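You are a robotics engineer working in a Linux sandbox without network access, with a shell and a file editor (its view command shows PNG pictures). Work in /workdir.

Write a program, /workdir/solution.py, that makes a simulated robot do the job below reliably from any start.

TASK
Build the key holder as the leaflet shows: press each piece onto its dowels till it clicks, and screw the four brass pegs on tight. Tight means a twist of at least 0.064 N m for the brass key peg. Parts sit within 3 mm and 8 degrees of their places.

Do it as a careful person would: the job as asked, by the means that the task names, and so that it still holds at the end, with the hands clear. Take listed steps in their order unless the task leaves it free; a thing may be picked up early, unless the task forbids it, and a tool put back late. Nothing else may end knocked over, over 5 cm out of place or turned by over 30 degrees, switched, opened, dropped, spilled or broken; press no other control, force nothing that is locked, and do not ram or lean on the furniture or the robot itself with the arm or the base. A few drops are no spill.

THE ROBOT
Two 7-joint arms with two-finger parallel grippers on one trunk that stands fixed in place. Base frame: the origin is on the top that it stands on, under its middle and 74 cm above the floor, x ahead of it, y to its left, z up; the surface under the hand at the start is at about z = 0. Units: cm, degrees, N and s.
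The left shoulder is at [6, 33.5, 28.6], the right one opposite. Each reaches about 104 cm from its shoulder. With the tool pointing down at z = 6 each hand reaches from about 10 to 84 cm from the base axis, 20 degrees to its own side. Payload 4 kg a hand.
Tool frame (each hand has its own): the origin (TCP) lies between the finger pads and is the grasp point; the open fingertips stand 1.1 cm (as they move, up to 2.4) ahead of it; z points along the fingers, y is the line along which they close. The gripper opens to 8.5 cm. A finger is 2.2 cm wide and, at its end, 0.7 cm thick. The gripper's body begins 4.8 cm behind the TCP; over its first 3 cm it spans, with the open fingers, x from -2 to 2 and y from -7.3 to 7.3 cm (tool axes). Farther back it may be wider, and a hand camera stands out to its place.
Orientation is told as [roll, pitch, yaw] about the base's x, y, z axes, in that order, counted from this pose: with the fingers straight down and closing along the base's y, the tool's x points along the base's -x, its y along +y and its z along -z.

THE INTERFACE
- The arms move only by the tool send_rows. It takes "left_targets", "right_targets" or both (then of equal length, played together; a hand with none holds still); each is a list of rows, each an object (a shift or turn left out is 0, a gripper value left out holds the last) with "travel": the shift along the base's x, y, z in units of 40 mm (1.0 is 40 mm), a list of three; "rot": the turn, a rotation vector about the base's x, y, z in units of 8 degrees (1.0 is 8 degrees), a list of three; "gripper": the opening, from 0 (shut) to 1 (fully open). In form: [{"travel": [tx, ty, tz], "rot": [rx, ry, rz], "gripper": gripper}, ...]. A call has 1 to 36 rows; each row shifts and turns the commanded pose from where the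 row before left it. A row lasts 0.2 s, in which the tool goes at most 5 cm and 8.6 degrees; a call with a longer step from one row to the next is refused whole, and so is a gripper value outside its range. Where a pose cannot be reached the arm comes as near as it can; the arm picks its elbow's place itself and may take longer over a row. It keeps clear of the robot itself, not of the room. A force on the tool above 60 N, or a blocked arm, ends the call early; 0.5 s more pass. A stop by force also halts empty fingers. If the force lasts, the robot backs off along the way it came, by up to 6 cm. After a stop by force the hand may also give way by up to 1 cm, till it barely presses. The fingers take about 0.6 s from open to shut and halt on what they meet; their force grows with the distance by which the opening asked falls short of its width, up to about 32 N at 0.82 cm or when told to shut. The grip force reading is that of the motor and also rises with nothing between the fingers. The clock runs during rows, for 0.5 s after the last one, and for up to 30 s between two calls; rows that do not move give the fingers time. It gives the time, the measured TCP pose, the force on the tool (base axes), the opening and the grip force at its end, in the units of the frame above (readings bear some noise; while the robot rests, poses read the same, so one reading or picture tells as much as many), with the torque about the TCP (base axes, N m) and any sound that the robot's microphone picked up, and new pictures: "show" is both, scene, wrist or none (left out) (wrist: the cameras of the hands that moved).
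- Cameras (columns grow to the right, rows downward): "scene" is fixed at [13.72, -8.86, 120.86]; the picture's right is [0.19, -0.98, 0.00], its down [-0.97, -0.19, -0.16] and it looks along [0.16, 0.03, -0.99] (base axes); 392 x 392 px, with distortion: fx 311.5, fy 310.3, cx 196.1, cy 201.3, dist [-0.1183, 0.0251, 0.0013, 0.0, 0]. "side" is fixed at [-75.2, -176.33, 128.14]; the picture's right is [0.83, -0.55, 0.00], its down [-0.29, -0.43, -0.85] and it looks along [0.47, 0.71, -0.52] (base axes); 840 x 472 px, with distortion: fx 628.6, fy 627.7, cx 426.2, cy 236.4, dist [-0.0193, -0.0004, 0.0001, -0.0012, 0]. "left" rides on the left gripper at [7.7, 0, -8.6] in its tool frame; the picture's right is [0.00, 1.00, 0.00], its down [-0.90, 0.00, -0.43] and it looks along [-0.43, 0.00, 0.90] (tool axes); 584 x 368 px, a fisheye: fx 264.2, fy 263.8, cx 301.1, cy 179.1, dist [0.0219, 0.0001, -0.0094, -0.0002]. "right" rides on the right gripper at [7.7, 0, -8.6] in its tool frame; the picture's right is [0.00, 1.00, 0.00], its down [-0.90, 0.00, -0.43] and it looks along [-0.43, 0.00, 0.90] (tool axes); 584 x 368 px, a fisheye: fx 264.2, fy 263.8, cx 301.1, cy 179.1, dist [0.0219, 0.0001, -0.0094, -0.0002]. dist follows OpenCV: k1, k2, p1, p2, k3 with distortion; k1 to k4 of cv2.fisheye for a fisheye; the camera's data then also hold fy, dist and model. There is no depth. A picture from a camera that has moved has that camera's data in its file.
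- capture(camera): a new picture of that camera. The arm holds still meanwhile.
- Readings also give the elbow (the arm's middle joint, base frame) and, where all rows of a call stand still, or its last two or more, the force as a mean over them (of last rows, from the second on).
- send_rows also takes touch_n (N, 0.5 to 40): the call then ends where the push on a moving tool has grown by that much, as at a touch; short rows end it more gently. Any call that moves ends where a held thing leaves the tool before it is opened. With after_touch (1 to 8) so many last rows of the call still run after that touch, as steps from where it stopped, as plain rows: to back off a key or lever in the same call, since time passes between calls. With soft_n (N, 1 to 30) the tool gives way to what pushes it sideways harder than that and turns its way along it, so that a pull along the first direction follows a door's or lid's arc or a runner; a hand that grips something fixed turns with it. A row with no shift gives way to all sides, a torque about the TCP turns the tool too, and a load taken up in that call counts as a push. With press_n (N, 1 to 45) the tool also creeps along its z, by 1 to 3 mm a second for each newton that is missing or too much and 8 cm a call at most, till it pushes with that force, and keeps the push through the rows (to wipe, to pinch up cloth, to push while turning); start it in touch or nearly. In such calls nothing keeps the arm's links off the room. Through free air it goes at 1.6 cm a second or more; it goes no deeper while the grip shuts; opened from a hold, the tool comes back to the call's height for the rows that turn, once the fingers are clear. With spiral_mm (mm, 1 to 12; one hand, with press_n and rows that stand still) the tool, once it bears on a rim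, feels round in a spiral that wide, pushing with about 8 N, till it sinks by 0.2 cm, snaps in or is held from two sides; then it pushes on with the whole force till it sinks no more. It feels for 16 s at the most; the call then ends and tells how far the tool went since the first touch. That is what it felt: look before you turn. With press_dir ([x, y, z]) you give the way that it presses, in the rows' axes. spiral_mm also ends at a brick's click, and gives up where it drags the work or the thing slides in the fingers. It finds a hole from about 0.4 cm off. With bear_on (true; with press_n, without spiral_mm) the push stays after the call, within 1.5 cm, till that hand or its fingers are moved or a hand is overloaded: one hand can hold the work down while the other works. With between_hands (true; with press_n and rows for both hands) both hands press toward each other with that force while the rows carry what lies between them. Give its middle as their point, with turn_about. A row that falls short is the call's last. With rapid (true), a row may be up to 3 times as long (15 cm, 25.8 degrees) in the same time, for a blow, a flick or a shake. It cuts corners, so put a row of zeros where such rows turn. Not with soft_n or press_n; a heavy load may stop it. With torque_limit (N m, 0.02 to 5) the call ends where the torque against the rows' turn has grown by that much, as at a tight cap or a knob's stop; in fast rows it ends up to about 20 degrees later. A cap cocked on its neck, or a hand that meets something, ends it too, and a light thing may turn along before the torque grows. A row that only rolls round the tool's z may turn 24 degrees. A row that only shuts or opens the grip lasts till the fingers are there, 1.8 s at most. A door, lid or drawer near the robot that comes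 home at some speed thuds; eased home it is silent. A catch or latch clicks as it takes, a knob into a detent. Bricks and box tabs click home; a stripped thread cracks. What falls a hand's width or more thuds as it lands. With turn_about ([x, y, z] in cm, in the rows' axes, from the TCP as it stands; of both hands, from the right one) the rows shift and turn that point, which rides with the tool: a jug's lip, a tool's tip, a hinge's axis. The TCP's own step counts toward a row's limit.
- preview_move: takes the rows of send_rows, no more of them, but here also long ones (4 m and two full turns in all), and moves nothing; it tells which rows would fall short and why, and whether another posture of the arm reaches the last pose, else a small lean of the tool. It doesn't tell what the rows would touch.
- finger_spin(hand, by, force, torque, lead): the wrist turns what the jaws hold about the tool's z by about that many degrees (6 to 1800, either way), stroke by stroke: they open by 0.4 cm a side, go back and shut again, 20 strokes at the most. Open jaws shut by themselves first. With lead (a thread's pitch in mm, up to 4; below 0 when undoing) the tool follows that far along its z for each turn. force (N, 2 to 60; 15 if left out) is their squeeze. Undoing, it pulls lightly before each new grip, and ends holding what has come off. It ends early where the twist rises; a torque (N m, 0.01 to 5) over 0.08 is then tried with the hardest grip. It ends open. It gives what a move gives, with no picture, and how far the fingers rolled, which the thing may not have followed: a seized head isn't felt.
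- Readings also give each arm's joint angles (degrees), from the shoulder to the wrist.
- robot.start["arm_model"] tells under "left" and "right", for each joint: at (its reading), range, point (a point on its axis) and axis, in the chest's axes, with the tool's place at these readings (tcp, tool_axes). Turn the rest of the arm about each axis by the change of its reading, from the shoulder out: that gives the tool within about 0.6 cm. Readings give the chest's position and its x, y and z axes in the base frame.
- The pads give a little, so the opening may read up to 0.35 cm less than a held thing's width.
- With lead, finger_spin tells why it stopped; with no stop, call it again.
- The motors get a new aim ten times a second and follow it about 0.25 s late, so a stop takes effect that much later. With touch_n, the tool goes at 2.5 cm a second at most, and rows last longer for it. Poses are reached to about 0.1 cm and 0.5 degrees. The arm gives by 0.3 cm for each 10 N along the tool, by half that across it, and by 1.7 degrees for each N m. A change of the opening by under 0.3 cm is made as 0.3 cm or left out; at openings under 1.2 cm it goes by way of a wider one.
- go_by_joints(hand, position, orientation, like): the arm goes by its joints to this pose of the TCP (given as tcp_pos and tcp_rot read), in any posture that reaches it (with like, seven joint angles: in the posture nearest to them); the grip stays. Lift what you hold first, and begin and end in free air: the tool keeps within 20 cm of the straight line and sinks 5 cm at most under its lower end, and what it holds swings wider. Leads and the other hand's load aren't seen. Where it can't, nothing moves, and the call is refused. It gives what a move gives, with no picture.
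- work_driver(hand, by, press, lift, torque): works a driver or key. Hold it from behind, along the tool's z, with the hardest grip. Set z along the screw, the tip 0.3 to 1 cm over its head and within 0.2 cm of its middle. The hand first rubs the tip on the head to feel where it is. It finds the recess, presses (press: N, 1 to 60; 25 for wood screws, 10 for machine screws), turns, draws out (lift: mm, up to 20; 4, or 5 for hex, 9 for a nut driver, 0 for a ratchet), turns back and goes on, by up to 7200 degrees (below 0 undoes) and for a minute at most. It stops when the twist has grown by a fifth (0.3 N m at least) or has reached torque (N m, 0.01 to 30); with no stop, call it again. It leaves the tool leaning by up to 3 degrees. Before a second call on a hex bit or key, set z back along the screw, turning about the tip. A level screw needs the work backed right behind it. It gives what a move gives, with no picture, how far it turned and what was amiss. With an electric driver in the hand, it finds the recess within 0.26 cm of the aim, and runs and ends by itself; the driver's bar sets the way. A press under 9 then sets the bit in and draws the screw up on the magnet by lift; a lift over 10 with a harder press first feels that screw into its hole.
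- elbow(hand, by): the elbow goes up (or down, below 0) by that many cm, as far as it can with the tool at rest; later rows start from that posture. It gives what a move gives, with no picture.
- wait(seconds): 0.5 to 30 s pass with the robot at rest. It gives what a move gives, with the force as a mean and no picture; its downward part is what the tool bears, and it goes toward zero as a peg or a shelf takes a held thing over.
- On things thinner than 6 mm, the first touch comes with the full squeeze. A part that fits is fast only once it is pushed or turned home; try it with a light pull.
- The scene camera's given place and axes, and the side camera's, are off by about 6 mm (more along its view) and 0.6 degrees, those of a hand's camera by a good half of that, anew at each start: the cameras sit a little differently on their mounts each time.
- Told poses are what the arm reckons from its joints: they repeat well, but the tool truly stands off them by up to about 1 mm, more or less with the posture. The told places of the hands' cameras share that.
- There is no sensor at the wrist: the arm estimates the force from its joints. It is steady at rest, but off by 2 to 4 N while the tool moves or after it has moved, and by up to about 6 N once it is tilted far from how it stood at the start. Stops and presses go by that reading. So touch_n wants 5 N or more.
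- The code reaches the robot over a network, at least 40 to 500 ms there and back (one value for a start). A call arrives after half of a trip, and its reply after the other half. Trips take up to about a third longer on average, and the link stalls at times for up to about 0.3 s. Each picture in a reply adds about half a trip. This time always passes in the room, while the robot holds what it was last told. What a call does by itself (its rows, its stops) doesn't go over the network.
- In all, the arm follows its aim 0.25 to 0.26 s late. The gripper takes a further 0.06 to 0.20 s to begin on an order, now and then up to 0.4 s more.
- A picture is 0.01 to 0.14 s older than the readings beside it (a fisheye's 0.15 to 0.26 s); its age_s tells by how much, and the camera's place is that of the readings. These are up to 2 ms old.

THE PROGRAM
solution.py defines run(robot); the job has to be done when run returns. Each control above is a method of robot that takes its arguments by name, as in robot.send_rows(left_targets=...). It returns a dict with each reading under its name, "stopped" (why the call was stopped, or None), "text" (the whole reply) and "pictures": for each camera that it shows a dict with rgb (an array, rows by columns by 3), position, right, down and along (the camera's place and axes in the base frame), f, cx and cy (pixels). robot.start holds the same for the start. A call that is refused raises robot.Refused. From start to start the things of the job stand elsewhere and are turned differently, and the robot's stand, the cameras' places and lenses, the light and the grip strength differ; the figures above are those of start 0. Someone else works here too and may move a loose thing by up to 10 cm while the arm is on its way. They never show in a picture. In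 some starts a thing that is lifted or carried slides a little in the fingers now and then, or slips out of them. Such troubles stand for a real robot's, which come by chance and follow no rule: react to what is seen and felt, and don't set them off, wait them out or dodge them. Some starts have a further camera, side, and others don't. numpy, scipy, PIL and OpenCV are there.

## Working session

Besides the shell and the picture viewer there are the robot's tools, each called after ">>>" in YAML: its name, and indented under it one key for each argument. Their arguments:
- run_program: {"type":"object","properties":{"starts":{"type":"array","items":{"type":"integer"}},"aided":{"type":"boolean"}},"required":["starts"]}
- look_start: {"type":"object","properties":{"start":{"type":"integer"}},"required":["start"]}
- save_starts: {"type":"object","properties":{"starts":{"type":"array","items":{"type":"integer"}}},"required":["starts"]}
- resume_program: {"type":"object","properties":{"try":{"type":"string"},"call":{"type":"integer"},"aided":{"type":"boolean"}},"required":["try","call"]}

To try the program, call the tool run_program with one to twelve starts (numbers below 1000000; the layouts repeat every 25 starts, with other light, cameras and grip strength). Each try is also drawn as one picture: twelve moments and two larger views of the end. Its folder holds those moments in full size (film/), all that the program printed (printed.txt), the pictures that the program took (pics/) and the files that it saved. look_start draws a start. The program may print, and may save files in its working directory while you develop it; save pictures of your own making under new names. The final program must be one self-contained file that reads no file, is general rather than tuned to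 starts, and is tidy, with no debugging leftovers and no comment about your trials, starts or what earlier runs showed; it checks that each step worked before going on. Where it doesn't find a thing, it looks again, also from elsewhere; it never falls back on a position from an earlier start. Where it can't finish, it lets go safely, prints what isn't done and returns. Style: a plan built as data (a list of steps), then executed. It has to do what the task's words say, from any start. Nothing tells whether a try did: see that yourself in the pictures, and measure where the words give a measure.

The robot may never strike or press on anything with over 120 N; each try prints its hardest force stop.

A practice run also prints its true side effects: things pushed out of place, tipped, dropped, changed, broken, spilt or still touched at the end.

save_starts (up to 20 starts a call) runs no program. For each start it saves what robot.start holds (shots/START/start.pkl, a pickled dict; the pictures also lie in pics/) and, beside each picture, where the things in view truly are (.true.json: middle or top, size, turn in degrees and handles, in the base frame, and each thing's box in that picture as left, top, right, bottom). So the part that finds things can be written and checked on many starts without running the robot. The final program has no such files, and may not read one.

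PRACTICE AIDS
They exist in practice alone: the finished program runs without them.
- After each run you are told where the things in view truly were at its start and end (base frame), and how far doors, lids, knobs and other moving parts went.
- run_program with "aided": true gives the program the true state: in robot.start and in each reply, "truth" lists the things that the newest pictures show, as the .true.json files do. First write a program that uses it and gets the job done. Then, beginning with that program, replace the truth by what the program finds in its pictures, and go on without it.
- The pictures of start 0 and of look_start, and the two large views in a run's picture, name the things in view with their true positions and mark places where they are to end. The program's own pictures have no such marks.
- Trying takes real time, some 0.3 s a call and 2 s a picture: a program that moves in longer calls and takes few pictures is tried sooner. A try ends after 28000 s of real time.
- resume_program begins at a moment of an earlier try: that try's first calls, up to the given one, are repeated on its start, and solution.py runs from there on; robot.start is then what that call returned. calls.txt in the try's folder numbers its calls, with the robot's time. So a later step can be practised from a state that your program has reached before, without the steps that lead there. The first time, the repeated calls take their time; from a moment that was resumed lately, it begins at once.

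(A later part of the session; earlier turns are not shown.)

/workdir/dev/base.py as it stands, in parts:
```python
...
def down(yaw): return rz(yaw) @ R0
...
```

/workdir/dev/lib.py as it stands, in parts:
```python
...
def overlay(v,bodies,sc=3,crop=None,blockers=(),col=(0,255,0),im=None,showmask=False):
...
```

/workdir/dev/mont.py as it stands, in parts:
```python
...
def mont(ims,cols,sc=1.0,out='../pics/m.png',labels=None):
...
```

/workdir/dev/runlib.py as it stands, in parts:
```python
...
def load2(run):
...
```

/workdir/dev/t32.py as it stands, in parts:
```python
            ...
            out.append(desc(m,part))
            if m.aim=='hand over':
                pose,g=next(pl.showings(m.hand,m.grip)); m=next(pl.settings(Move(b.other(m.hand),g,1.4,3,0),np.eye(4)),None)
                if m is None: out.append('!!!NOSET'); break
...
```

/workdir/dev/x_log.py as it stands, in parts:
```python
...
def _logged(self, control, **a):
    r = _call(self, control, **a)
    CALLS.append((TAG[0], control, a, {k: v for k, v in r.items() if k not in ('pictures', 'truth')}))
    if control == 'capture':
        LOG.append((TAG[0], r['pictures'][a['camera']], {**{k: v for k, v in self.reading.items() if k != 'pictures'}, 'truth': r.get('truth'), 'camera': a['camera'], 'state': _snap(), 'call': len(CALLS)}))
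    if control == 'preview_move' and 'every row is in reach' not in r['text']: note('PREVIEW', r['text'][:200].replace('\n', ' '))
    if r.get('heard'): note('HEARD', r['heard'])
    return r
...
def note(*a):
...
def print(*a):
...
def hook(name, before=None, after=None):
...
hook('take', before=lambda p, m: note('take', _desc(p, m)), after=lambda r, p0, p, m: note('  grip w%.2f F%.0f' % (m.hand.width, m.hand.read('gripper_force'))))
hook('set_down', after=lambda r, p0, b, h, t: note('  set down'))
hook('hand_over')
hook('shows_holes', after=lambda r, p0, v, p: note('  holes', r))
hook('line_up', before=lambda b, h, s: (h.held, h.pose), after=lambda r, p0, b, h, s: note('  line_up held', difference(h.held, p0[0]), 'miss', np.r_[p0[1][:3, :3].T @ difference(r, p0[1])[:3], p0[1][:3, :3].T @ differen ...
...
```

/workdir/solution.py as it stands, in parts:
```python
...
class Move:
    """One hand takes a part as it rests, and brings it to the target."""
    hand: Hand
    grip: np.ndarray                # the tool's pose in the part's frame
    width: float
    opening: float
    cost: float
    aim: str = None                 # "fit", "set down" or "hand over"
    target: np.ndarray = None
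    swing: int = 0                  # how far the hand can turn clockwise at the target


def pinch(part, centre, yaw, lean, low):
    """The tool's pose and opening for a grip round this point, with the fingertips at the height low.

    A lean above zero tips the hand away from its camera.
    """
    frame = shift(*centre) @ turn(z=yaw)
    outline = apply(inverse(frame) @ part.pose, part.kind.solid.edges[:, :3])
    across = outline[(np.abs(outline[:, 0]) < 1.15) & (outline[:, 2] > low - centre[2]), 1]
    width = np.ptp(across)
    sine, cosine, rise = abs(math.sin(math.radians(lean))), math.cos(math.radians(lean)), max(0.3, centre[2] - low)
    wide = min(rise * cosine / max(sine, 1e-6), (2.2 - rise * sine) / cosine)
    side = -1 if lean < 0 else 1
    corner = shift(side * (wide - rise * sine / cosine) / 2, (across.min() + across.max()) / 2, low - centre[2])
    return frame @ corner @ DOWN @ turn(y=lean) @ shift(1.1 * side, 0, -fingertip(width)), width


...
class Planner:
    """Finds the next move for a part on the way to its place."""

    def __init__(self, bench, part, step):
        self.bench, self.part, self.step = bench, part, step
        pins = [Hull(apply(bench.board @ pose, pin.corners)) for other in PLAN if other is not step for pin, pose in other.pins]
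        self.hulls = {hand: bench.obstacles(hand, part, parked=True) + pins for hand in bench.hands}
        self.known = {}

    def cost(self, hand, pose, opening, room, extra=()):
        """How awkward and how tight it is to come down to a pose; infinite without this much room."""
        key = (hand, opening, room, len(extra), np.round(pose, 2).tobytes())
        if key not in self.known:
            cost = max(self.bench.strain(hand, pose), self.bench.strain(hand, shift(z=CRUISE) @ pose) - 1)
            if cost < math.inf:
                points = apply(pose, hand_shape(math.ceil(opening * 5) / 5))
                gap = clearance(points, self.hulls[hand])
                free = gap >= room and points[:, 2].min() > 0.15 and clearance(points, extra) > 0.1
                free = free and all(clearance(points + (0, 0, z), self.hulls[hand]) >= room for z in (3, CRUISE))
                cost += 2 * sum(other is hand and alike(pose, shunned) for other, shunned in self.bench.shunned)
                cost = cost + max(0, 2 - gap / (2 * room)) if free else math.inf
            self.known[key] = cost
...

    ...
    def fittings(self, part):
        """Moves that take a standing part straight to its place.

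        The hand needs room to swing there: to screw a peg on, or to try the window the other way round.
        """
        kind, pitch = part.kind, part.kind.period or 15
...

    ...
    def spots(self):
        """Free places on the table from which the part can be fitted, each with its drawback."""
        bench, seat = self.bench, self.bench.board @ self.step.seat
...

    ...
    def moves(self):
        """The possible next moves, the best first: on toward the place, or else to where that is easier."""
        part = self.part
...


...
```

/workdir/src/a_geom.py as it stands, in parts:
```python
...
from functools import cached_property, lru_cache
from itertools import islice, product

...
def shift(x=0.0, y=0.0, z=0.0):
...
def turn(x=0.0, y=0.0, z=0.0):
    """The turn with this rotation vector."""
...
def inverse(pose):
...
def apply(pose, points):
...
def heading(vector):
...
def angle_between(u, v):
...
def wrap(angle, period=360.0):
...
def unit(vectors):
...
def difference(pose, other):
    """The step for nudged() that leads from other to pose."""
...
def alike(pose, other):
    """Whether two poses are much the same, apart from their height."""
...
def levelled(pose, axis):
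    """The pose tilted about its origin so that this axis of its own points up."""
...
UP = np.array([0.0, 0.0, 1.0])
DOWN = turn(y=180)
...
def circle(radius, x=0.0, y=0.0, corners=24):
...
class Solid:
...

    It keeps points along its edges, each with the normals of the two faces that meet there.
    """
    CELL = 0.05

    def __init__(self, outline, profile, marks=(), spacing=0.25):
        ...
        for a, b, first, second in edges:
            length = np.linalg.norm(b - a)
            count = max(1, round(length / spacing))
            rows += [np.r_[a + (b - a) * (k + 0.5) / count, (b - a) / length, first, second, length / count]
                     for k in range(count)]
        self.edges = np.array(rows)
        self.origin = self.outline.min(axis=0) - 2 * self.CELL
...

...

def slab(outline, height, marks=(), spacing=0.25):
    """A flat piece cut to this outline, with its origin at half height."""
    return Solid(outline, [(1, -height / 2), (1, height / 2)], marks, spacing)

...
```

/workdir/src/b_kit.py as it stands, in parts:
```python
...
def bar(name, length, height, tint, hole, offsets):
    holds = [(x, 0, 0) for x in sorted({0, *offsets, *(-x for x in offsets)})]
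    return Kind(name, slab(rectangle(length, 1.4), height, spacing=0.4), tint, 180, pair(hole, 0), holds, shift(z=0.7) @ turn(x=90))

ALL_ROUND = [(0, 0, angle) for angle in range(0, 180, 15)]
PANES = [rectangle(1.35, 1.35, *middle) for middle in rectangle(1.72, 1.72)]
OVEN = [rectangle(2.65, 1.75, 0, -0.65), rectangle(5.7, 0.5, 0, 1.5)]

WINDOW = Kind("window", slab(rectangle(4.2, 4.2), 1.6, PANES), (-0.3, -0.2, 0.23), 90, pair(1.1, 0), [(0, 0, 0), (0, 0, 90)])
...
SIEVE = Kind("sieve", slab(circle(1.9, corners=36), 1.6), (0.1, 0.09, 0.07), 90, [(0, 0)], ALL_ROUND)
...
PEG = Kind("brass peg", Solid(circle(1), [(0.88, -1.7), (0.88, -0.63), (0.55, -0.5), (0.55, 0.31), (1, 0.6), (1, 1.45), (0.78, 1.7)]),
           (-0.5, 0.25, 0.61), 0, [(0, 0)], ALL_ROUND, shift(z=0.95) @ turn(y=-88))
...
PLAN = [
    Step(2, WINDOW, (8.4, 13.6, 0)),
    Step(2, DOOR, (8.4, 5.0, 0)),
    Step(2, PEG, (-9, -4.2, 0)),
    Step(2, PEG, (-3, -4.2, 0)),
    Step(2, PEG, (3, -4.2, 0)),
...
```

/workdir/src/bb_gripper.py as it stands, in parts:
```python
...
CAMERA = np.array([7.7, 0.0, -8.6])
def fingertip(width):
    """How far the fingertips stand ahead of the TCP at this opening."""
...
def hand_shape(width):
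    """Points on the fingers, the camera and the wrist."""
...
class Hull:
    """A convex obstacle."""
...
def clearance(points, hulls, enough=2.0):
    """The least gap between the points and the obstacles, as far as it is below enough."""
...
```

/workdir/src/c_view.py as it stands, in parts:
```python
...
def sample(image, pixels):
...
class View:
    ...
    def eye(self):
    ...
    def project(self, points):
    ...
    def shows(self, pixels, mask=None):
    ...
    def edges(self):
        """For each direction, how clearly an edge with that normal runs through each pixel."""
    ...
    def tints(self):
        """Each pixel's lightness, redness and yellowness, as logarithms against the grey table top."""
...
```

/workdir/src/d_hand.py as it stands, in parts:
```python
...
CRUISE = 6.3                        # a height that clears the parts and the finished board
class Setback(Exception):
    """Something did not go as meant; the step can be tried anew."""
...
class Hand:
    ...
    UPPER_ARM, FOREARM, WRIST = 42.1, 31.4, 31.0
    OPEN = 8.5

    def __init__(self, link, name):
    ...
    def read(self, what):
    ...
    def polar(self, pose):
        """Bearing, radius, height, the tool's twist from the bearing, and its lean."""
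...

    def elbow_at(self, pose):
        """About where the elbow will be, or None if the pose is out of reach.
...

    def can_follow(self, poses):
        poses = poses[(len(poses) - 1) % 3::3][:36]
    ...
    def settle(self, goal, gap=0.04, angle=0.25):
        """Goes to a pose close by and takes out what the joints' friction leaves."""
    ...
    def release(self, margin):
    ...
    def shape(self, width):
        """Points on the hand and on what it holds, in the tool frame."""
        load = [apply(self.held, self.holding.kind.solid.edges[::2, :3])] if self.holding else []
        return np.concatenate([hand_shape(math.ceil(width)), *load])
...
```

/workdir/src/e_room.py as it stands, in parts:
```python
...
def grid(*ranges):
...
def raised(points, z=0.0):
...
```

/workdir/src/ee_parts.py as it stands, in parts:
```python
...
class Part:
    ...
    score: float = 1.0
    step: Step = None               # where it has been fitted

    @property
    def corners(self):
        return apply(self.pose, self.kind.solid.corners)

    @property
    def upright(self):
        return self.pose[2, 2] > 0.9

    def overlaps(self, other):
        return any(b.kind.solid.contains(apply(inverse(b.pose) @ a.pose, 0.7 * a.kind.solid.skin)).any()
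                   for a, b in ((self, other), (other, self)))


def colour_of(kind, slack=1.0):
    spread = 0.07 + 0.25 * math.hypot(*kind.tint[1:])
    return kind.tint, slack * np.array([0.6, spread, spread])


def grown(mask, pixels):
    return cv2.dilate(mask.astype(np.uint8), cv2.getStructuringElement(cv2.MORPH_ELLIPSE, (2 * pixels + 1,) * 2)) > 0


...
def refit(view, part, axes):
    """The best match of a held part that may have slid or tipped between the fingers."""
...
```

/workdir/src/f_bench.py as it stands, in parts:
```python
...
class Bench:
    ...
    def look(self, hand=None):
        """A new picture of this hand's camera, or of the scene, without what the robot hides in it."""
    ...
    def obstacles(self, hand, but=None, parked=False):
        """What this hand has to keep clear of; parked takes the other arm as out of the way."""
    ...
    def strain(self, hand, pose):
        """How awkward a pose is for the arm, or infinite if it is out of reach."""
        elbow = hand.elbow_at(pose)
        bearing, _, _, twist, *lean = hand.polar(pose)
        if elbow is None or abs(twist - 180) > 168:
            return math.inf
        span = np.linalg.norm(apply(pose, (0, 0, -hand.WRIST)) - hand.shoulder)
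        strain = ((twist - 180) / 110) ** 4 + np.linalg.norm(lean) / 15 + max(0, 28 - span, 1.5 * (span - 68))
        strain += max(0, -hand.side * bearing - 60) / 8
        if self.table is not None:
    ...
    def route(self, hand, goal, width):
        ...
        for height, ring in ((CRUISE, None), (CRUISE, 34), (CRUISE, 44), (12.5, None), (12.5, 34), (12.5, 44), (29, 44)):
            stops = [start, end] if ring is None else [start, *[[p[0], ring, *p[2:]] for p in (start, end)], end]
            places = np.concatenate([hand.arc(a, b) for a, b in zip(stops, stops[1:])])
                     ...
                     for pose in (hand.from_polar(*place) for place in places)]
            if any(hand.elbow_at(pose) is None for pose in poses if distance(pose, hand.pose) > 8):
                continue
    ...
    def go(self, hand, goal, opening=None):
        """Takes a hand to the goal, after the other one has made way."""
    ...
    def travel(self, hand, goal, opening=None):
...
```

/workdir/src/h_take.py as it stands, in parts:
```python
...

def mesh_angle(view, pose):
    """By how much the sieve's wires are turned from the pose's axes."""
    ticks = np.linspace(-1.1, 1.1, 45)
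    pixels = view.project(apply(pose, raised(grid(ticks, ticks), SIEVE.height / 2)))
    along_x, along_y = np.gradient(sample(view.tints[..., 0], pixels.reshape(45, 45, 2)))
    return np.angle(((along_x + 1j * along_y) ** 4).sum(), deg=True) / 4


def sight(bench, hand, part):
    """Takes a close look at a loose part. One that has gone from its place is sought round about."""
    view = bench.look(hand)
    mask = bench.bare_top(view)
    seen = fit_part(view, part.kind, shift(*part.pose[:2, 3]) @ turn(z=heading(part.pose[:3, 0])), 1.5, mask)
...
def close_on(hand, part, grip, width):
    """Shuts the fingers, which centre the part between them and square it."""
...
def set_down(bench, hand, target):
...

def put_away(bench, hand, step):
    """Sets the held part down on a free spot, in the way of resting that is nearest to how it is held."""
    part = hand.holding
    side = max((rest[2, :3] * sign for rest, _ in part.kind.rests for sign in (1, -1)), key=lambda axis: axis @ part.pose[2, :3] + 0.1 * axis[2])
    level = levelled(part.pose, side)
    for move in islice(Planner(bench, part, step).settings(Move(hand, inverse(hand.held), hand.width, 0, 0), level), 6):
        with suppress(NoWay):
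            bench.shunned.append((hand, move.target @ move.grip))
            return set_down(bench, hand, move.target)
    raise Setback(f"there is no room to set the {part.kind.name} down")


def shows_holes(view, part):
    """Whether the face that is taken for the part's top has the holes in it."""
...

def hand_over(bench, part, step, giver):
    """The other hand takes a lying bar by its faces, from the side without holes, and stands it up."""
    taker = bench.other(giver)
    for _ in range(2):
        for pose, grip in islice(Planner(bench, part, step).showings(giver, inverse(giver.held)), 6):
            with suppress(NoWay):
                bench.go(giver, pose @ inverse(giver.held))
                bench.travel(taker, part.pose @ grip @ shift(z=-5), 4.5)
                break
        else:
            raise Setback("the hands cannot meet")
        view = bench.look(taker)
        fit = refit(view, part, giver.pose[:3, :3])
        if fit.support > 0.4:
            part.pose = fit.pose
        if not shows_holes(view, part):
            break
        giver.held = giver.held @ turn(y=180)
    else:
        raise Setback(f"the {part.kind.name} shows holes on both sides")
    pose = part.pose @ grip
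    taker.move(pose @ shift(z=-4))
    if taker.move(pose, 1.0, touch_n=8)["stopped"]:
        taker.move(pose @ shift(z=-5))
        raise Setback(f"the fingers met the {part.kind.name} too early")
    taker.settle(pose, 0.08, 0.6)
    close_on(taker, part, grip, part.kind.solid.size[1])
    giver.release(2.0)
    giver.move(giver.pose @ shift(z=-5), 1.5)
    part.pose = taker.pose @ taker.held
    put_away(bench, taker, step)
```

```bash
cd /workdir; cp -r src src_v13; python - <<'EOF'
import re
def sub(f,a,b,n=1):
    s=open(f).read(); assert s.count(a)>=1,(f,a); assert n==0 or s.count(a)==n,(f,a,s.count(a)); open(f,'w').write(s.replace(a,b))
sub('src/a_geom.py','''    It keeps points along its edges, each with the normals of the two faces that meet there.
''','''    It keeps points along its edges, each with the edge's direction, the normals of the two faces
    that meet there, and a weight: the length that it stands for, less on long edges.
''')
sub('src/a_geom.py','''            length = np.linalg.norm(b - a)
            count = max(1, round(length / spacing))
            rows += [np.r_[a + (b - a) * (k + 0.5) / count, (b - a) / length, first, second, length / count]
                     for k in range(count)]
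''','''            weight = min(math.dist(a, b), 20 * spacing)
            count = max(1, round(weight / spacing))
            rows += [np.r_[a + (b - a) * (k + 0.5) / count, unit(b - a), first, second, weight / count] for k in range(count)]
''')
sub('src/b_kit.py','def slab(outline, height, marks=(), spacing=0.25):','def slab(outline, height, marks=()):') if 'def slab' in open('src/b_kit.py').read() else sub('src/a_geom.py','def slab(outline, height, marks=(), spacing=0.25):','def slab(outline, height, marks=()):')
for f in ('src/a_geom.py','src/b_kit.py'):
    s=open(f).read().replace('(1, height / 2)], marks, spacing)','(1, height / 2)], marks)').replace(', height, spacing=0.4)',', height)'); open(f,'w').write(s)
s=open('src/d_hand.py').read()
a=s.index('    def elbow_at'); b=s.index('    def can_follow')
s=s[:a]+'''    def posture(self, pose):
        """About where the elbow will be and how far the arm will be rolled, or None if the pose is out of reach.

        The arm is taken to keep its joints' angles small. Poses at which the shoulder or the wrist
        would flip count as out of reach.
        """
        reach = apply(pose, (0, 0, -self.WRIST)) - self.shoulder
        span = np.linalg.norm(reach)
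        if not 25.3 < span < 72.4:
            return None
        ahead = (span ** 2 + self.UPPER_ARM ** 2 - self.FOREARM ** 2) / (2 * span)
        rise = 90 - angle_between(reach, UP)
        elbows = apply(turn(z=heading(reach)) @ turn(y=-rise), np.c_[np.full(len(self.SWIVELS), ahead),
                                                                    math.sqrt(self.UPPER_ARM ** 2 - ahead ** 2) * self.SWIVELS])
        limbs = unit(np.array(np.broadcast_arrays(UP, elbows, reach - elbows, pose[:3, 2])))
        hinges = np.array(np.broadcast_arrays((0, 1, 0), *unit(np.cross(limbs[:-1], limbs[1:])), -pose[:3, 1]))
        bends, rolls = (np.degrees(np.arccos(np.clip((axes[:-1] * axes[1:]).sum(axis=2), -1, 1))) for axes in (limbs, hinges))
        best = ((bends ** 2).sum(axis=0) + (rolls ** 2).sum(axis=0)).argmin()
        if bends[0].min() < 10 or (rolls[1:, best] > (100, 100, 168)).any():
            return None
        if not min(22, 5 + angle_between(pose[:3, 2], -UP)) < bends[2, best] < 110:
            return None
        return self.shoulder + elbows[best], rolls[1:, best]

'''+s[b:]
s=s.replace('''    OPEN = 8.5
''','''    SWIVELS = circle(1, corners=72)[:37]
    OPEN = 8.5
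''').replace('solid.edges[::2, :3]','solid.edges[:, :3]')
open('src/d_hand.py','w').write(s)
sub('src/f_bench.py','''        elbow = hand.elbow_at(pose)
        bearing, _, _, twist, *lean = hand.polar(pose)
        if elbow is None or abs(twist - 180) > 168:
            return math.inf
''','''        posture = hand.posture(pose)
        bearing, _, _, twist, *lean = hand.polar(pose)
        if posture is None or abs(twist - 180) > 168:
            return math.inf
        elbow, rolls = posture
''')
sub('src/f_bench.py','''        strain = ((twist - 180) / 110) ** 4 + np.linalg.norm(lean) / 15 + max(0, 28 - span, 1.5 * (span - 68))
''','''        strain = ((rolls / (65, 80, 105)) ** 4).sum() + ((twist - 180) / 125) ** 4
        strain += np.linalg.norm(lean) / 15 + max(0, 28 - span, 1.5 * (span - 68))
''')
sub('src/f_bench.py','[start, *[[p[0], ring, *p[2:]] for p in (start, end)], end]','[start, *[[p[0], ring, p[2], p[3], 0, 0] for p in (start, end)], end]')
sub('src/f_bench.py','hand.elbow_at(pose) is None for','hand.posture(pose) is None for')
sub('src/ee_parts.py','''    step: Step = None               # where it has been fitted
''','''    step: Step = None               # where it has been fitted
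    fallen: bool = False            # whether it may be any way up
''')
sub('src/ee_parts.py','''        return self.pose[2, 2] > 0.9
''','''        return self.pose[2, 2] > 0.9

    @property
    def settled(self):
        """The part as it would rest on the table, on the side that is most nearly down."""
        axis = np.abs(self.pose[2, :3]).argmax()
        pose = levelled(self.pose, np.eye(3)[axis] * np.sign(self.pose[2, axis]))
        return Part(self.kind, shift(z=-apply(pose, self.kind.solid.corners)[:, 2].min()) @ pose)

    @property
    def askew(self):
        """Whether it lies on something or leans against it."""
        miss = difference(self.pose, self.settled.pose)
        return abs(miss[2]) > 0.4 or np.linalg.norm(miss[3:]) > 5
''')
EOF
cat > src/g_plan.py <<'EOF'


# ---------------------------------------------------------------------------------------------
# Choosing a grip, and where to take a part with it
# ---------------------------------------------------------------------------------------------

SLACK = 0.6                         # by how much the fingers open to let go among neighbours
LEANS = (0, 12, -12, 22, -22, 32, -32, 42, 52)


@dataclass(eq=False)
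class Move:
    """One hand takes a part as it rests, and brings it to the target."""
    hand: Hand
    grip: np.ndarray                # the tool's pose in the part's frame
    width: float
    opening: float
    cost: float
    aim: str = None                 # "fit", "set down" or "hand over"
    target: np.ndarray = None
    swing: int = 0                  # how far the hand can turn clockwise at the target


def pinch(part, centre, yaw, lean, low):
    """The tool's pose and opening for a grip round this point, with the fingertips at the height low.

    A lean above zero tips the hand away from its camera.
    """
    frame = shift(*centre) @ turn(z=yaw)
    outline = apply(inverse(frame) @ part.pose, part.kind.solid.edges[:, :3])
    across = outline[(np.abs(outline[:, 0]) < 1.15) & (outline[:, 2] > low - centre[2]), 1]
    width = np.ptp(across)
    sine, cosine, rise = abs(math.sin(math.radians(lean))), math.cos(math.radians(lean)), max(0.3, centre[2] - low)
    wide = min(rise * cosine / max(sine, 1e-6), (2.2 - rise * sine) / cosine)
    side = -1 if lean < 0 else 1
    corner = shift(side * (wide - rise * sine / cosine) / 2, (across.min() + across.max()) / 2, low - centre[2])
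    return frame @ corner @ DOWN @ turn(y=lean) @ shift(1.1 * side, 0, -fingertip(width)), width


def holds(part, spare):
    """The middle, the yaw and the drawback of each way to hold a part; spare ones don't serve to fit it."""
    kind, pose, size = part.kind, part.pose, part.kind.solid.size
    flat = abs(pose[2, 2]) > 0.5
    if kind is PEG and not flat:
        return [(apply(pose, (0, 0, 0.85)), heading(pose[:3, 2]), 0)]
    ways = [(apply(pose, (x, y, 0)), heading(pose[:3, 0]) + angle, 0.3 * abs(x)) for x, y, angle in kind.holds if flat]
    if spare and not (flat and kind.round):
        for along, across in permutations(np.argsort(np.abs(pose[2, :3]))[:2]):
            reach = min(3.1, size[along] / 2 - 1.1)
            ways += [(pose[:3, 3] + offset * pose[:3, along], heading(pose[:3, along]), 1.2 * flat + 0.2 * abs(offset))
                     for offset in ((0, -reach, reach) if reach > 1.5 else (0,)) if size[across] < 7]
    return ways


def grips(part, leans, lows=None, spare=True):
    """Ways to grip a part: the tool's pose in its frame, the width and the drawback."""
    rest = part.settled if part.askew else part
    if lows is None:
        lows = max(0.25, rest.pose[2, 3] - 0.9) + np.array((0, 0.3, 0.6) if part.askew else (0,))
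    for (centre, yaw, drawback), flip, lean, low in product(holds(rest, spare), (0, 180), leans, lows):
        pose, width = pinch(rest, centre, yaw + flip, lean, low)
        bite = rest.corners[:, 2].max() - low
        unseen = max(0, apply(inverse(pose), rest.corners)[:, 0].max() - CAMERA[0] - 1.5)
        yield inverse(rest.pose) @ pose, width, drawback + unseen + 3 * max(0, 1.2 - bite) + 0.3 * abs(bite - 1.5)


def tipped(part, grip):
    """The part as it rests after a quarter turn about the line of the fingers."""
    return Part(part.kind, turn(*90 * (part.pose @ grip)[:3, 1]) @ part.pose).settled


def tipping_grips(part):
    """Grips that tip a part toward upright, with the fingers clear of the table before and after."""
    for grip, width, drawback in grips(part, (-20, -26, -32)):
        after = tipped(part, grip).pose
        if after[2, 2] > part.pose[2, 2] + 0.7 and after[2, 3] < 2.5:
            lowest = apply(after @ grip, (-1.1, 0, fingertip(width)))[2], apply(after @ grip, (1.1, 0, fingertip(width)))[2]
            yield inverse(after) @ shift(z=max(0, 0.3 - min(lowest))) @ after @ grip, width, drawback


def taking_over(kind, grip):
    """The other hand's grip on a long part, toward its other end and a quarter turn farther round, and its width."""
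    along, across, toward = np.round(grip[:3, :3].T)
    outward, inward = -along * np.sign(along @ grip[:3, 3]), across * (-1 if across[2] > 0 else 1)
    depth, width = np.abs([inward, toward]) @ kind.solid.size
    other = shift(*2.3 * outward + (min(2.0, depth - 0.3) - depth / 2 - fingertip(width)) * inward)
    other[:3, :3] = np.c_[outward, np.cross(inward, outward), inward]
    return other, width


class Planner:
    """Finds the next move for a part on the way to its place."""

    def __init__(self, bench, part, step):
        self.bench, self.part, self.step = bench, part, step
        pins = [Hull(apply(bench.board @ pose, pin.corners)) for each in PLAN for pin, pose in each.pins]
        self.hulls = {hand: bench.obstacles(hand, part, parked=True) + pins for hand in bench.hands}
        self.known = {}

    def cost(self, hand, pose, opening, room, extra=()):
        """How awkward and how tight it is to come down to a pose; infinite without this much room."""
        key = (hand, opening, room, len(extra), np.round(pose, 2).tobytes())
        if key not in self.known:
            cost = self.bench.strain(hand, pose)
            if cost < math.inf:
                cost = max(cost, self.bench.strain(hand, shift(z=CRUISE) @ pose) - 1)
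                points = apply(pose, hand_shape(math.ceil(opening * 5) / 5))
                gap = clearance(points, self.hulls[hand])
                free = gap >= room and points[:, 2].min() > 0.15 and clearance(points, extra) > 0.1
                free = free and all(clearance(points + (0, 0, z), self.hulls[hand]) >= room for z in (3, CRUISE))
                cost += 3 * sum(other is hand and alike(pose, shunned) for other, shunned in self.bench.shunned)
                cost = cost + max(0, 2 - gap / (2 * room)) if free else math.inf
            self.known[key] = cost
        return self.known[key]

    def picks(self, part, ways):
        """The ways to take a part with these grips, the best first. A hand that is there already is preferred."""
        moves, itself = [], [Hull(part.corners)]
        for (grip, width, drawback), hand in product(ways, self.bench.hands):
            pose = part.pose @ grip
            cost, margin = min((self.cost(hand, pose, width + margin, 0.3, itself) + 2.2 - margin, margin) for margin in (2.2, 1.1))
            if cost < math.inf:
                moves.append(Move(hand, grip, width, width + margin, cost + drawback - 2 * alike(pose, hand.pose)))
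        return sorted(moves, key=lambda move: move.cost)

    def fittings(self, part):
        """Moves that take a standing part straight to its place.

        The hand needs room to swing there: to screw a peg on, or to try the window the other way round.
        """
        kind, pitch = part.kind, part.kind.period or 15
        lows = [1.9] if kind is PEG else np.arange(max(0.35, kind.height - 2.25), kind.height - 0.6, 0.3)
        seats = [self.bench.board @ self.step.seat @ turn(z=-angle) for angle in range(0, 360, pitch)]
        moves = []
        for move in self.picks(part, grips(part, [0], lows, spare=False)):
            costs = [self.cost(move.hand, seat @ move.grip, move.width + SLACK + 0.4 * (kind is PEG), 0.12) for seat in seats]
            for swing, drawback in {WINDOW: [(90, 0)], PEG: [(120, 0), (60, 2), (30, 4)]}.get(kind, [(0, 0)]):
                worst = np.max([np.roll(costs, -count) for count in range(swing // pitch + 1)], axis=0)
                if worst.min() < math.inf:
                    moves.append(replace(move, aim="fit", cost=move.cost + worst.min() + drawback, target=seats[worst.argmin()], swing=swing))
        return sorted(moves, key=lambda move: move.cost)

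    @cached_property
    def spots(self):
        """Free places on the table from which the part can be fitted, each with its drawback."""
        bench, seat = self.bench, self.bench.board @ self.step.seat
        cells = apply(bench.board, raised(grid(*(np.arange(low + 10, high - 9, 3.0) for low, high in zip(*bench.table))), 0.6))
        fitters = [hand for hand in bench.hands if 25.5 < hand.polar(seat)[1] < 71]
        spots = []
        for cell in cells:
            stretch = min(abs(math.dist(cell[:2], hand.shoulder[:2]) - 44) for hand in fitters or bench.hands)
            gap = clearance(cell[None], self.hulls[bench.hands[0]], 9.0)
            if stretch < 20 and gap > 3.5:
                cramped = 0.15 * max(0, stretch - 8) + 0.4 * (9 - gap) + 0.25 * max(0, 16 - cell[0])
                spots.append((0.03 * math.dist(cell, self.part.pose[:3, 3]) + cramped, cell[:2]))
        spread = []
        for cost, spot in sorted(spots, key=lambda entry: entry[0]):
            if all(math.dist(spot, other) > 7 for _, other in spread):
                spread.append((cost, spot))
        return spread[:24]

    def settings(self, move, rest):
        """Ways to set the gripped part down so that it rests like this one, the best first."""
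        level = shift(*-rest.pose[:2, 3]) @ rest.pose
        options = [(drawback, shift(*spot) @ turn(z=yaw) @ level) for drawback, spot in self.spots for yaw in range(0, 360, 30)]
        rated = [(drawback + self.bench.strain(move.hand, target @ move.grip), drawback, target) for drawback, target in options]
        for strain, drawback, target in sorted(rated, key=lambda entry: entry[0]):
            if strain < math.inf and clearance(apply(target, rest.kind.solid.edges[:, :3]), self.hulls[move.hand], 3.0) > 2.2:
                cost = self.cost(move.hand, target @ move.grip, move.width + 1.6, 0.5)
                if cost < math.inf:
                    yield replace(move, aim="set down", cost=move.cost + drawback + cost, target=target)

    def showings(self, giver, grip):
        """The poses in which a long part can be held out to the other hand, the best first."""
        kind, taker = self.part.kind, self.bench.other(giver)
        other, width = taking_over(kind, grip)
        slant = levelled(np.eye(4), -unit(grip[:3, 2] + other[:3, 2]))
        poses = [shift(x, y, 10.5) @ turn(z=yaw) @ slant for x, y, yaw in grid(range(20, 51, 6), range(-20, 21, 10), range(0, 360, 20))]
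        rated = [(self.bench.strain(giver, pose @ grip) + self.bench.strain(taker, pose @ other), pose) for pose in poses]
        for strain, pose in sorted(rated, key=lambda entry: entry[0]):
            if strain < math.inf and clearance(apply(pose, kind.solid.edges[:, :3]), self.hulls[giver]) >= 2:
                stances = [(hand, pose @ hold @ shift(z=z)) for hand, hold in ((giver, grip), (taker, other)) for z in (0, -5)]
                if all(self.bench.strain(hand, stance) < math.inf and
                       clearance(apply(stance, hand_shape(math.ceil(width + 3))), self.hulls[hand]) >= 2 for hand, stance in stances):
                    yield pose

    def raisings(self, part):
        """Moves that bring a part a quarter turn nearer to upright; long ones go from hand to hand for that."""
        if part.kind.solid.size.max() > 8 and part.pose[2, 3] < 3:
            for move in self.picks(part, grips(part, [0])):
                if move.grip[:3, 3] @ move.grip[:3, 0] > 3 and all(
                        next(self.showings(move.hand, turn(y=angle) @ move.grip), None) is not None for angle in (0, 180)):
                    yield replace(move, aim="hand over")
        else:
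            for move in self.picks(part, tipping_grips(part)):
                settings = islice(self.settings(move, tipped(part, move.grip)), 12)
                yield from islice((each for each in settings if next(self.advances(Part(part.kind, each.target)), None)), 2)

    def advances(self, part):
        return iter(() if part.askew else self.fittings(part) if part.upright else self.raisings(part))

    def moves(self):
        """The possible next moves, the best first: on toward the place, or else to where that is easier."""
        part = self.part
        direct = list(islice(self.advances(part), 4))
        bearable = 5.5 if part.upright else 14
        yield from (move for move in direct if move.cost < bearable)
        rest = part.settled if part.askew else part
        shifts = [shifting for move in self.picks(part, grips(part, LEANS))[:5] for shifting in islice(self.settings(move, rest), 8)]
        for shifting in sorted(shifts, key=lambda move: move.cost):
            following = next(self.advances(Part(part.kind, shifting.target)), None)
            if following and following.cost + 2 < min((move.cost for move in direct), default=math.inf):
                yield shifting
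        yield from (move for move in direct if move.cost >= bearable)
EOF
python - <<'EOF'
def sub(f,a,b,n=1):
    s=open(f).read(); assert s.count(a)>=1,(f,a); assert n==0 or s.count(a)==n,(f,a,s.count(a)); open(f,'w').write(s.replace(a,b))
sub('/workdir/src/a_geom.py','import islice, product','import islice, permutations, product')
sub('/workdir/src/b_kit.py','''    @property
    def rests(self):
        """The poses in which it can be on the table, each with its period."""''','''    @property
    def round(self):
        return self.holds is ALL_ROUND

    @property
    def rests(self):
        """The poses in which it is laid out on the table, each with its period."""''')
EOF
cat > dev/sub.py <<'EOF'
def sub(f,a,b,n=1):
    f='/workdir/'+f; s=open(f).read(); assert s.count(a)>=1,(f,a); assert n==0 or s.count(a)==n,(f,a,s.count(a)); open(f,'w').write(s.replace(a,b))
def between(f,a,b,new):
    f='/workdir/'+f; s=open(f).read(); i=s.index(a); j=s.index(b,i) if b else len(s); open(f,'w').write(s[:i]+new+s[j:])
EOF
cat dev/t9.py | head -20; cat dev/show.py; cat dev/mont.py
```

```text
from lib import *
from base import Cam
def truth(s):
    th={}
    for f in glob.glob(f'../shots/{s}/pics/*.true.json'):
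        for t in json.load(open(f))['things']:
            th[(t['name'],tuple(t['centre']))]=t
    return list(th.values())
def board_of(s):
    r=[t for t in truth(s) if 'roof' in t['name']][0]
    return shift(*r['centre'][:2])@turn(z=r['yaw']+13.5-90)@shift(-19.9,-9.9)
if __name__=='__main__':
  ims=[]
  for s in [0,1,2,3,5,8,10,12,13,16,21,22]:
    d=pickle.load(open(f'../shots/{s}/start.pkl','rb'))
    c=Cam(d['pictures']['scene']); B=board_of(s)
    X,Y=np.meshgrid(np.arange(-80,75,0.25),np.arange(60,-40,-0.25))
    uv=c.proj(apply(B,np.dstack([X,Y,0*X]))).astype(np.float32)
    im=cv2.remap(c.rgb,uv[...,0],uv[...,1],cv2.INTER_CUBIC)
    for x in range(-80,75,10):
from runlib import *
run=sys.argv[1]; b,L,view=load2(run); ims=[]; idx=[int(x) for x in sys.argv[3:]]; mode=sys.argv[2]
for i in idx:
    v=view(i); h=v.hand
    if mode=='raw': ims.append(overlay(v,[],sc=1 if len(idx)>4 else 1.4)); continue
    if mode=='all': ims.append(overlay(v,[(p.kind.solid,p.pose) for p in b.parts if np.linalg.norm(p.pose[:3,3]-v.eye)<45],sc=1 if len(idx)>4 else 1.4)); continue
    if h.holding: P=h.pose@h.held; k=h.holding.kind
    else:
        p=min(b.parts,key=lambda p:distance(p.pose,h.pose)); P=p.pose; k=p.kind
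    r=int(v.scale(P[:3,3])*(min(k.solid.size.max(),8)*0.5+1.2)); sc=200/r
    if mode=='fit':
        f=refine(v,[(k.solid,np.eye(4))],P,(.15,.15,.01,.1,.1,1),h.pose[:3,:3],windows=(4,3,2,1.5,1,.8)); P=f.pose; print(i,k.name,f.support)
    ims.append(overlay(v,[] if mode=='crop' else [(k.solid,P)],sc=sc,crop=(P[:3,3],r)))
mont(ims,{'raw':2 if len(idx)<5 else 3,'all':2 if len(idx)<5 else 3}.get(mode,4),1.0,labels=idx)
import sys,pickle,cv2,numpy as np
def mont(ims,cols,sc=1.0,out='../pics/m.png',labels=None):
    ims=[cv2.resize(np.ascontiguousarray(i),None,fx=sc,fy=sc,interpolation=cv2.INTER_CUBIC if sc>=1 else cv2.INTER_AREA) for i in ims]
    H=max(i.shape[0] for i in ims);W=max(i.shape[1] for i in ims)
    ims=[np.pad(i,((0,H-i.shape[0]),(0,W-i.shape[1]),(0,0))) for i in ims]
    if labels:
        for i,l in zip(ims,labels):
            cv2.putText(i,str(l),(4,16),0,0.5,(0,0,0),3);cv2.putText(i,str(l),(4,16),0,0.5,(255,255,0),1)
    while len(ims)%cols: ims.append(np.zeros_like(ims[0]))
    cv2.imwrite(out,np.vstack([np.hstack(ims[i:i+cols]) for i in range(0,len(ims),cols)])[...,::-1])
```

```bash
cd /workdir/dev; cat > t51.py <<'EOF'
from runlib import *
ims=[]
for run,P in (('013_start2',(37.6,-7.2,2.5)),('012_start0',(43.6,-41,2.1))):
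    b,L,view=load2(run); P=np.array(P)
    for i,l in enumerate(L):
        if l[0]!='search' or l[2]['camera']=='scene': continue
        v=view(i); uv=v.project(P)
        if v.shows(uv[None])[0] and np.linalg.norm(v.eye-P)<40:
            print(run,i,np.linalg.norm(v.eye-P).round(),uv,[ (t['centre'],t.get('yaw'),t.get('tilt')) for t in v.truth or [] if 'window' in t['name']])
            if len(ims)<2 or (run[2]=='2' and len(ims)<4): ims.append(overlay(v,[],sc=3,crop=(P,55)))
mont(ims,4)
EOF
python t51.py
```

```text
013_start2 21 34.0 [244.495 185.432] [([37.6, -7.2, 2.5], -10.0, 15)]
012_start0 21 31.0 [307.221  60.751] [([43.6, -41.0, 2.1], -171.0, 90)]
012_start0 22 37.0 [311.514 210.525] [([43.6, -41.0, 2.1], -171.0, 90)]
012_start0 28 31.0 [307.502  59.985] [([43.6, -41.0, 2.1], -171.0, 90)]
012_start0 29 37.0 [313.608 210.829] [([43.6, -41.0, 2.1], -171.0, 90)]
012_start0 34 31.0 [307.198  62.221] [([43.6, -41.0, 2.1], -171.0, 90)]
012_start0 35 37.0 [313.287 209.399] [([43.6, -41.0, 2.1], -171.0, 90)]
012_start0 40 31.0 [307.317  60.411] [([43.6, -41.0, 2.1], -171.0, 90)]
012_start0 41 37.0 [311.443 210.759] [([43.6, -41.0, 2.1], -171.0, 90)]
012_start0 48 31.0 [306.005  60.73 ] [([43.6, -41.0, 2.1], -171.0, 90)]
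012_start0 49 37.0 [312.523 209.752] [([43.6, -41.0, 2.1], -171.0, 90)]
012_start0 56 31.0 [307.327  61.994] [([43.6, -41.0, 2.1], -171.0, 90)]
012_start0 57 37.0 [312.563 209.322] [([43.6, -41.0, 2.1], -171.0, 90)]
012_start0 62 31.0 [306.177  58.764] [([43.6, -41.0, 2.1], -171.0, 90)]
012_start0 63 37.0 [311.973 211.283] [([43.6, -41.0, 2.1], -171.0, 90)]
012_start0 69 31.0 [306.716  59.351] [([43.6, -41.0, 2.1], -171.0, 90)]
012_start0 70 37.0 [311.768 210.058] [([43.6, -41.0, 2.1], -171.0, 90)]
012_start0 75 31.0 [305.882  60.773] [([43.6, -41.0, 2.1], -171.0, 90)]
012_start0 76 37.0 [311.356 209.862] [([43.6, -41.0, 2.1], -171.0, 90)]
012_start0 81 31.0 [305.74   60.368] [([43.6, -41.0, 2.1], -171.0, 90)]
012_start0 82 37.0 [312.611 210.583] [([43.6, -41.0, 2.1], -171.0, 90)]
012_start0 87 31.0 [307.18   60.017] [([43.6, -41.0, 2.1], -171.0, 90)]
012_start0 88 37.0 [312.713 210.385] [([43.6, -41.0, 2.1], -171.0, 90)]
012_start0 93 31.0 [307.781  60.875] [([43.6, -41.0, 2.1], -171.0, 90)]
012_start0 94 37.0 [311.845 209.92 ] [([43.6, -41.0, 2.1], -171.0, 90)]
012_start0 100 31.0 [306.92  60.6 ] [([43.6, -41.0, 2.1], -171.0, 90)]
012_start0 101 37.0 [312.401 210.4  ] [([43.6, -41.0, 2.1], -171.0, 90)]
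```

View /workdir/pics/m.png

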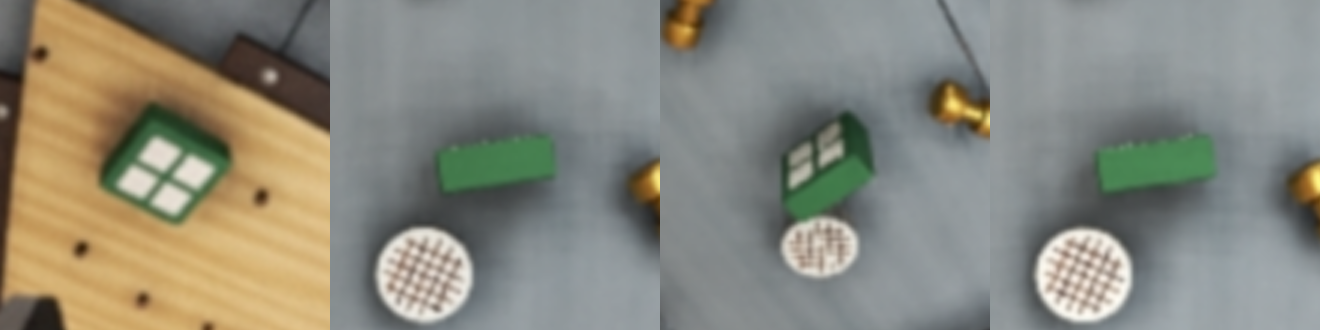

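```bash
cd /workdir/dev; python - <<'EOF'
from sub import *
between('src/h_take.py','def mesh_angle','def sight','''def mesh_angle(view, pose):
    """By how much the sieve's wires are turned from the pose's axes."""
    points = grid(*[np.linspace(-1.3, 1.3, 45)] * 2)
    lightness = sample(view.tints[..., 0], view.project(apply(pose, raised(points, SIEVE.height / 2)))[None])[0]
    window = np.maximum(0, 1 - (points ** 2).sum(axis=1) / 1.3 ** 2)
    ripple = window * (lightness - np.average(lightness, weights=window))
    waves = circle(2 * math.pi / MESH_PITCH, corners=360)[:180]
    power = np.abs(np.exp(1j * waves @ points.T) @ ripple) ** 2
    return wrap((power[:90] + power[90:]).argmax(), 90)


''')
sub('src/b_kit.py','OVEN = [','MESH_PITCH = 0.55\nOVEN = [')
between('src/h_take.py','def put_away','def shows_holes','''def put_away(bench, hand, step):
    """Sets the held part down on a free spot, on the side that is farthest from the hand."""
    part = hand.holding
    rest = Part(part.kind, DOWN @ hand.held).settled
    for move in islice(Planner(bench, part, step).settings(Move(hand, inverse(hand.held), hand.width, 0, 0), rest), 6):
        with suppress(NoWay):
            bench.shunned.append((hand, move.target @ move.grip))
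            return set_down(bench, hand, move.target)
    raise Setback(f"there is no room to set the {part.kind.name} down")


''')
between('src/h_take.py','def hand_over',None,'''def hand_over(bench, part, step, giver):
    """The other hand takes a long part a quarter turn farther round, and sets it down."""
    taker = bench.other(giver)
    for _ in range(2):
        grip, width = taking_over(part.kind, inverse(giver.held))
        for pose in islice(Planner(bench, part, step).showings(giver, inverse(giver.held)), 6):
            with suppress(NoWay):
                bench.go(giver, pose @ inverse(giver.held))
                bench.travel(taker, part.pose @ grip @ shift(z=-5), width + 3)
                break
        else:
            raise Setback("the hands cannot meet")
        view = bench.look(taker)
        fit = refit(view, part, giver.pose[:3, :3])
        if fit.support > 0.4:
            part.pose = fit.pose
        if not upside_down(view, part):
            break
        giver.held = giver.held @ turn(y=180)
    else:
        raise Setback(f"the {part.kind.name} shows holes on both sides")
    pose = part.pose @ grip
    taker.move(pose @ shift(z=-4))
    if taker.move(pose, 1.0, touch_n=8)["stopped"]:
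        taker.move(pose @ shift(z=-5))
        raise Setback(f"the fingers met the {part.kind.name} too early")
    taker.settle(pose, 0.08, 0.6)
    close_on(taker, part, grip, width)
    giver.release(2.0)
    giver.move(giver.pose @ shift(z=-5), 1.5)
    part.pose = taker.pose @ taker.held
    put_away(bench, taker, step)
''')
between('src/h_take.py','def shows_holes','def hand_over','''def upside_down(view, part):
    """Whether the picture shows holes in the face taken for the part's top, or none in its underside."""
    facing = unit(apply(inverse(part.pose), view.eye))[2]

    def lightness(points):
        pixels = view.project(apply(part.pose, raised(points, math.copysign(part.kind.height / 2, facing))))
        return np.median(sample(view.tints[..., 0], pixels)) if view.shows(pixels).all() else math.nan

    darker = [lightness(circle(0.12, *hole, 8)) - lightness(circle(0.55, *hole, 12)) for hole in part.kind.holes]
    return abs(facing) > 0.5 and any(by < -0.22 for by in darker) == (facing > 0)


''')
sub('dev/x_log.py',"hook('shows_holes'","hook('upside_down'")
sub('dev/x_log.py',"    if r.get('heard')","""    for n in ('left', 'right'):
        q = r.get(n + '_joint angles')
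        if q and (q[5] < 0 or q[1] < 3 or abs(q[4]) > 125 or abs(q[2]) > 125) and STATE.get('flip' + n, -99) < len(CALLS) - 40: STATE['flip' + n] = len(CALLS); note('FLIP', n, np.round(q))
    if r.get('heard')""")
sub('dev/t32.py',"""pose,g=next(pl.showings(m.hand,m.grip)); m=next(pl.settings(Move(b.other(m.hand),g,1.4,3,0),np.eye(4)),None)""","""g,w=taking_over(part.kind,m.grip); m=next(pl.settings(Move(b.other(m.hand),g,w,3,0),Part(part.kind,DOWN@inverse(g)).settled),None)""")
EOF
time python t32.py 0 10 13 22
```

```text
layout 0
  pot         0.5s Sl(r18 t189 l22>t185 @38,50 c4) Fl(r36 t185 l0>t138 low0.65 x-0.0 c0)
  mortar      0.7s Sl(r15 t152 l32>t151 @38,50 c6) Fl(r36 t62 l0>t237 low0.65 x0.0 c1)
  cheese      2.1s Sr(r13 t173 l32>t182 @40,-43 c5) Fr(r36 t167 l0>t232 low0.35 x0.0 c1)
layout 10
  window      0.1s Fr(r46 t207 l0>t99 low0.35 x-0.0 c5)
  brass peg   6.1s Sl(r58 t151 l20>t252 @29,-13 c10) Fl(r52 t190 l0>t247 low1.90 x0.0 sw120 c1)
  brass peg   6.3s Sr(r43 t238 l22>t188 @22,-7 c13) Sr(r32 t188 l20>t245 @39,-19 c9) Fr(r36 t212 l0>t114 low1.90 x-0.0 sw120 c1)
  brass peg   5.5s Sl(r42 t101 l42>t250 @39,-19 c15) Sl(r62 t70 l20>t102 @31,-15 c12) Fr(r31 t189 l0>t117 low1.90 x-0.0 sw120 c2)
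  pestle      1.0s Sl(r72 t149 l12>t184 @47,65 c4) Fl(r52 t94 l0>t159 low0.65 x0.0 c1)
  water jar   1.3s Sl(r34 t242 l0>t165 @27,-3 c4) Fl(r41 t255 l0>t154 low0.65 x0.0 c0)
layout 13
  brass peg   4.9s Sl(r55 t240 l0>t152 @42,-21 c6) Sr(r38 t105 l20>t243 @41,-48 c9) Fr(r38 t181 l0>t123 low1.90 x-0.0 sw120 c2)
  brass peg   6.6s Sr(r23 t128 l12>t189 @44,-39 c2) Sl(r81 t45 l32>t218 @53,-36 c13) Fr(r48 t179 l0>t121 low1.90 x-0.0 sw120 c2)
  brass peg   5.2s Sl(r48 t210 l0>t171 @54,39 c6) Sl(r50 t172 l20>t247 @39,48 c11) Fl(r36 t184 l0>t238 low1.90 x-0.0 sw120 c2)
  ledge       2.0s Hl(r32 t106 l0 c1) Fl(r63 t234 l0>t154 low1.85 x4.1 c2)
layout 22
  door        0.5s Sl(r9 t292 l52>t257 @28,53 c17) Fl(r30 t249 l0>t252 low0.35 x0.0 c2)
  brass peg   5.9s Sr(r22 t162 l12>t117 @30,-61 c2) Sr(r36 t296 l20>t240 @30,-61 c10) Fr(r37 t193 l0>t66 low1.90 x-0.0 sw60 c6)
  brass peg   4.1s Sl(r72 t191 l12>t211 @55,29 c6) Sr(r77 t27 l32>t238 @55,29 c12) Fl(r49 t180 l0>t233 low1.90 x-0.0 sw120 c3)
  ledge       0.5s Fr(r48 t254 l0>t164 low1.85 x3.1 c5)
real	1m29.393s
user	1m29.413s
sys	0m0.156s
```

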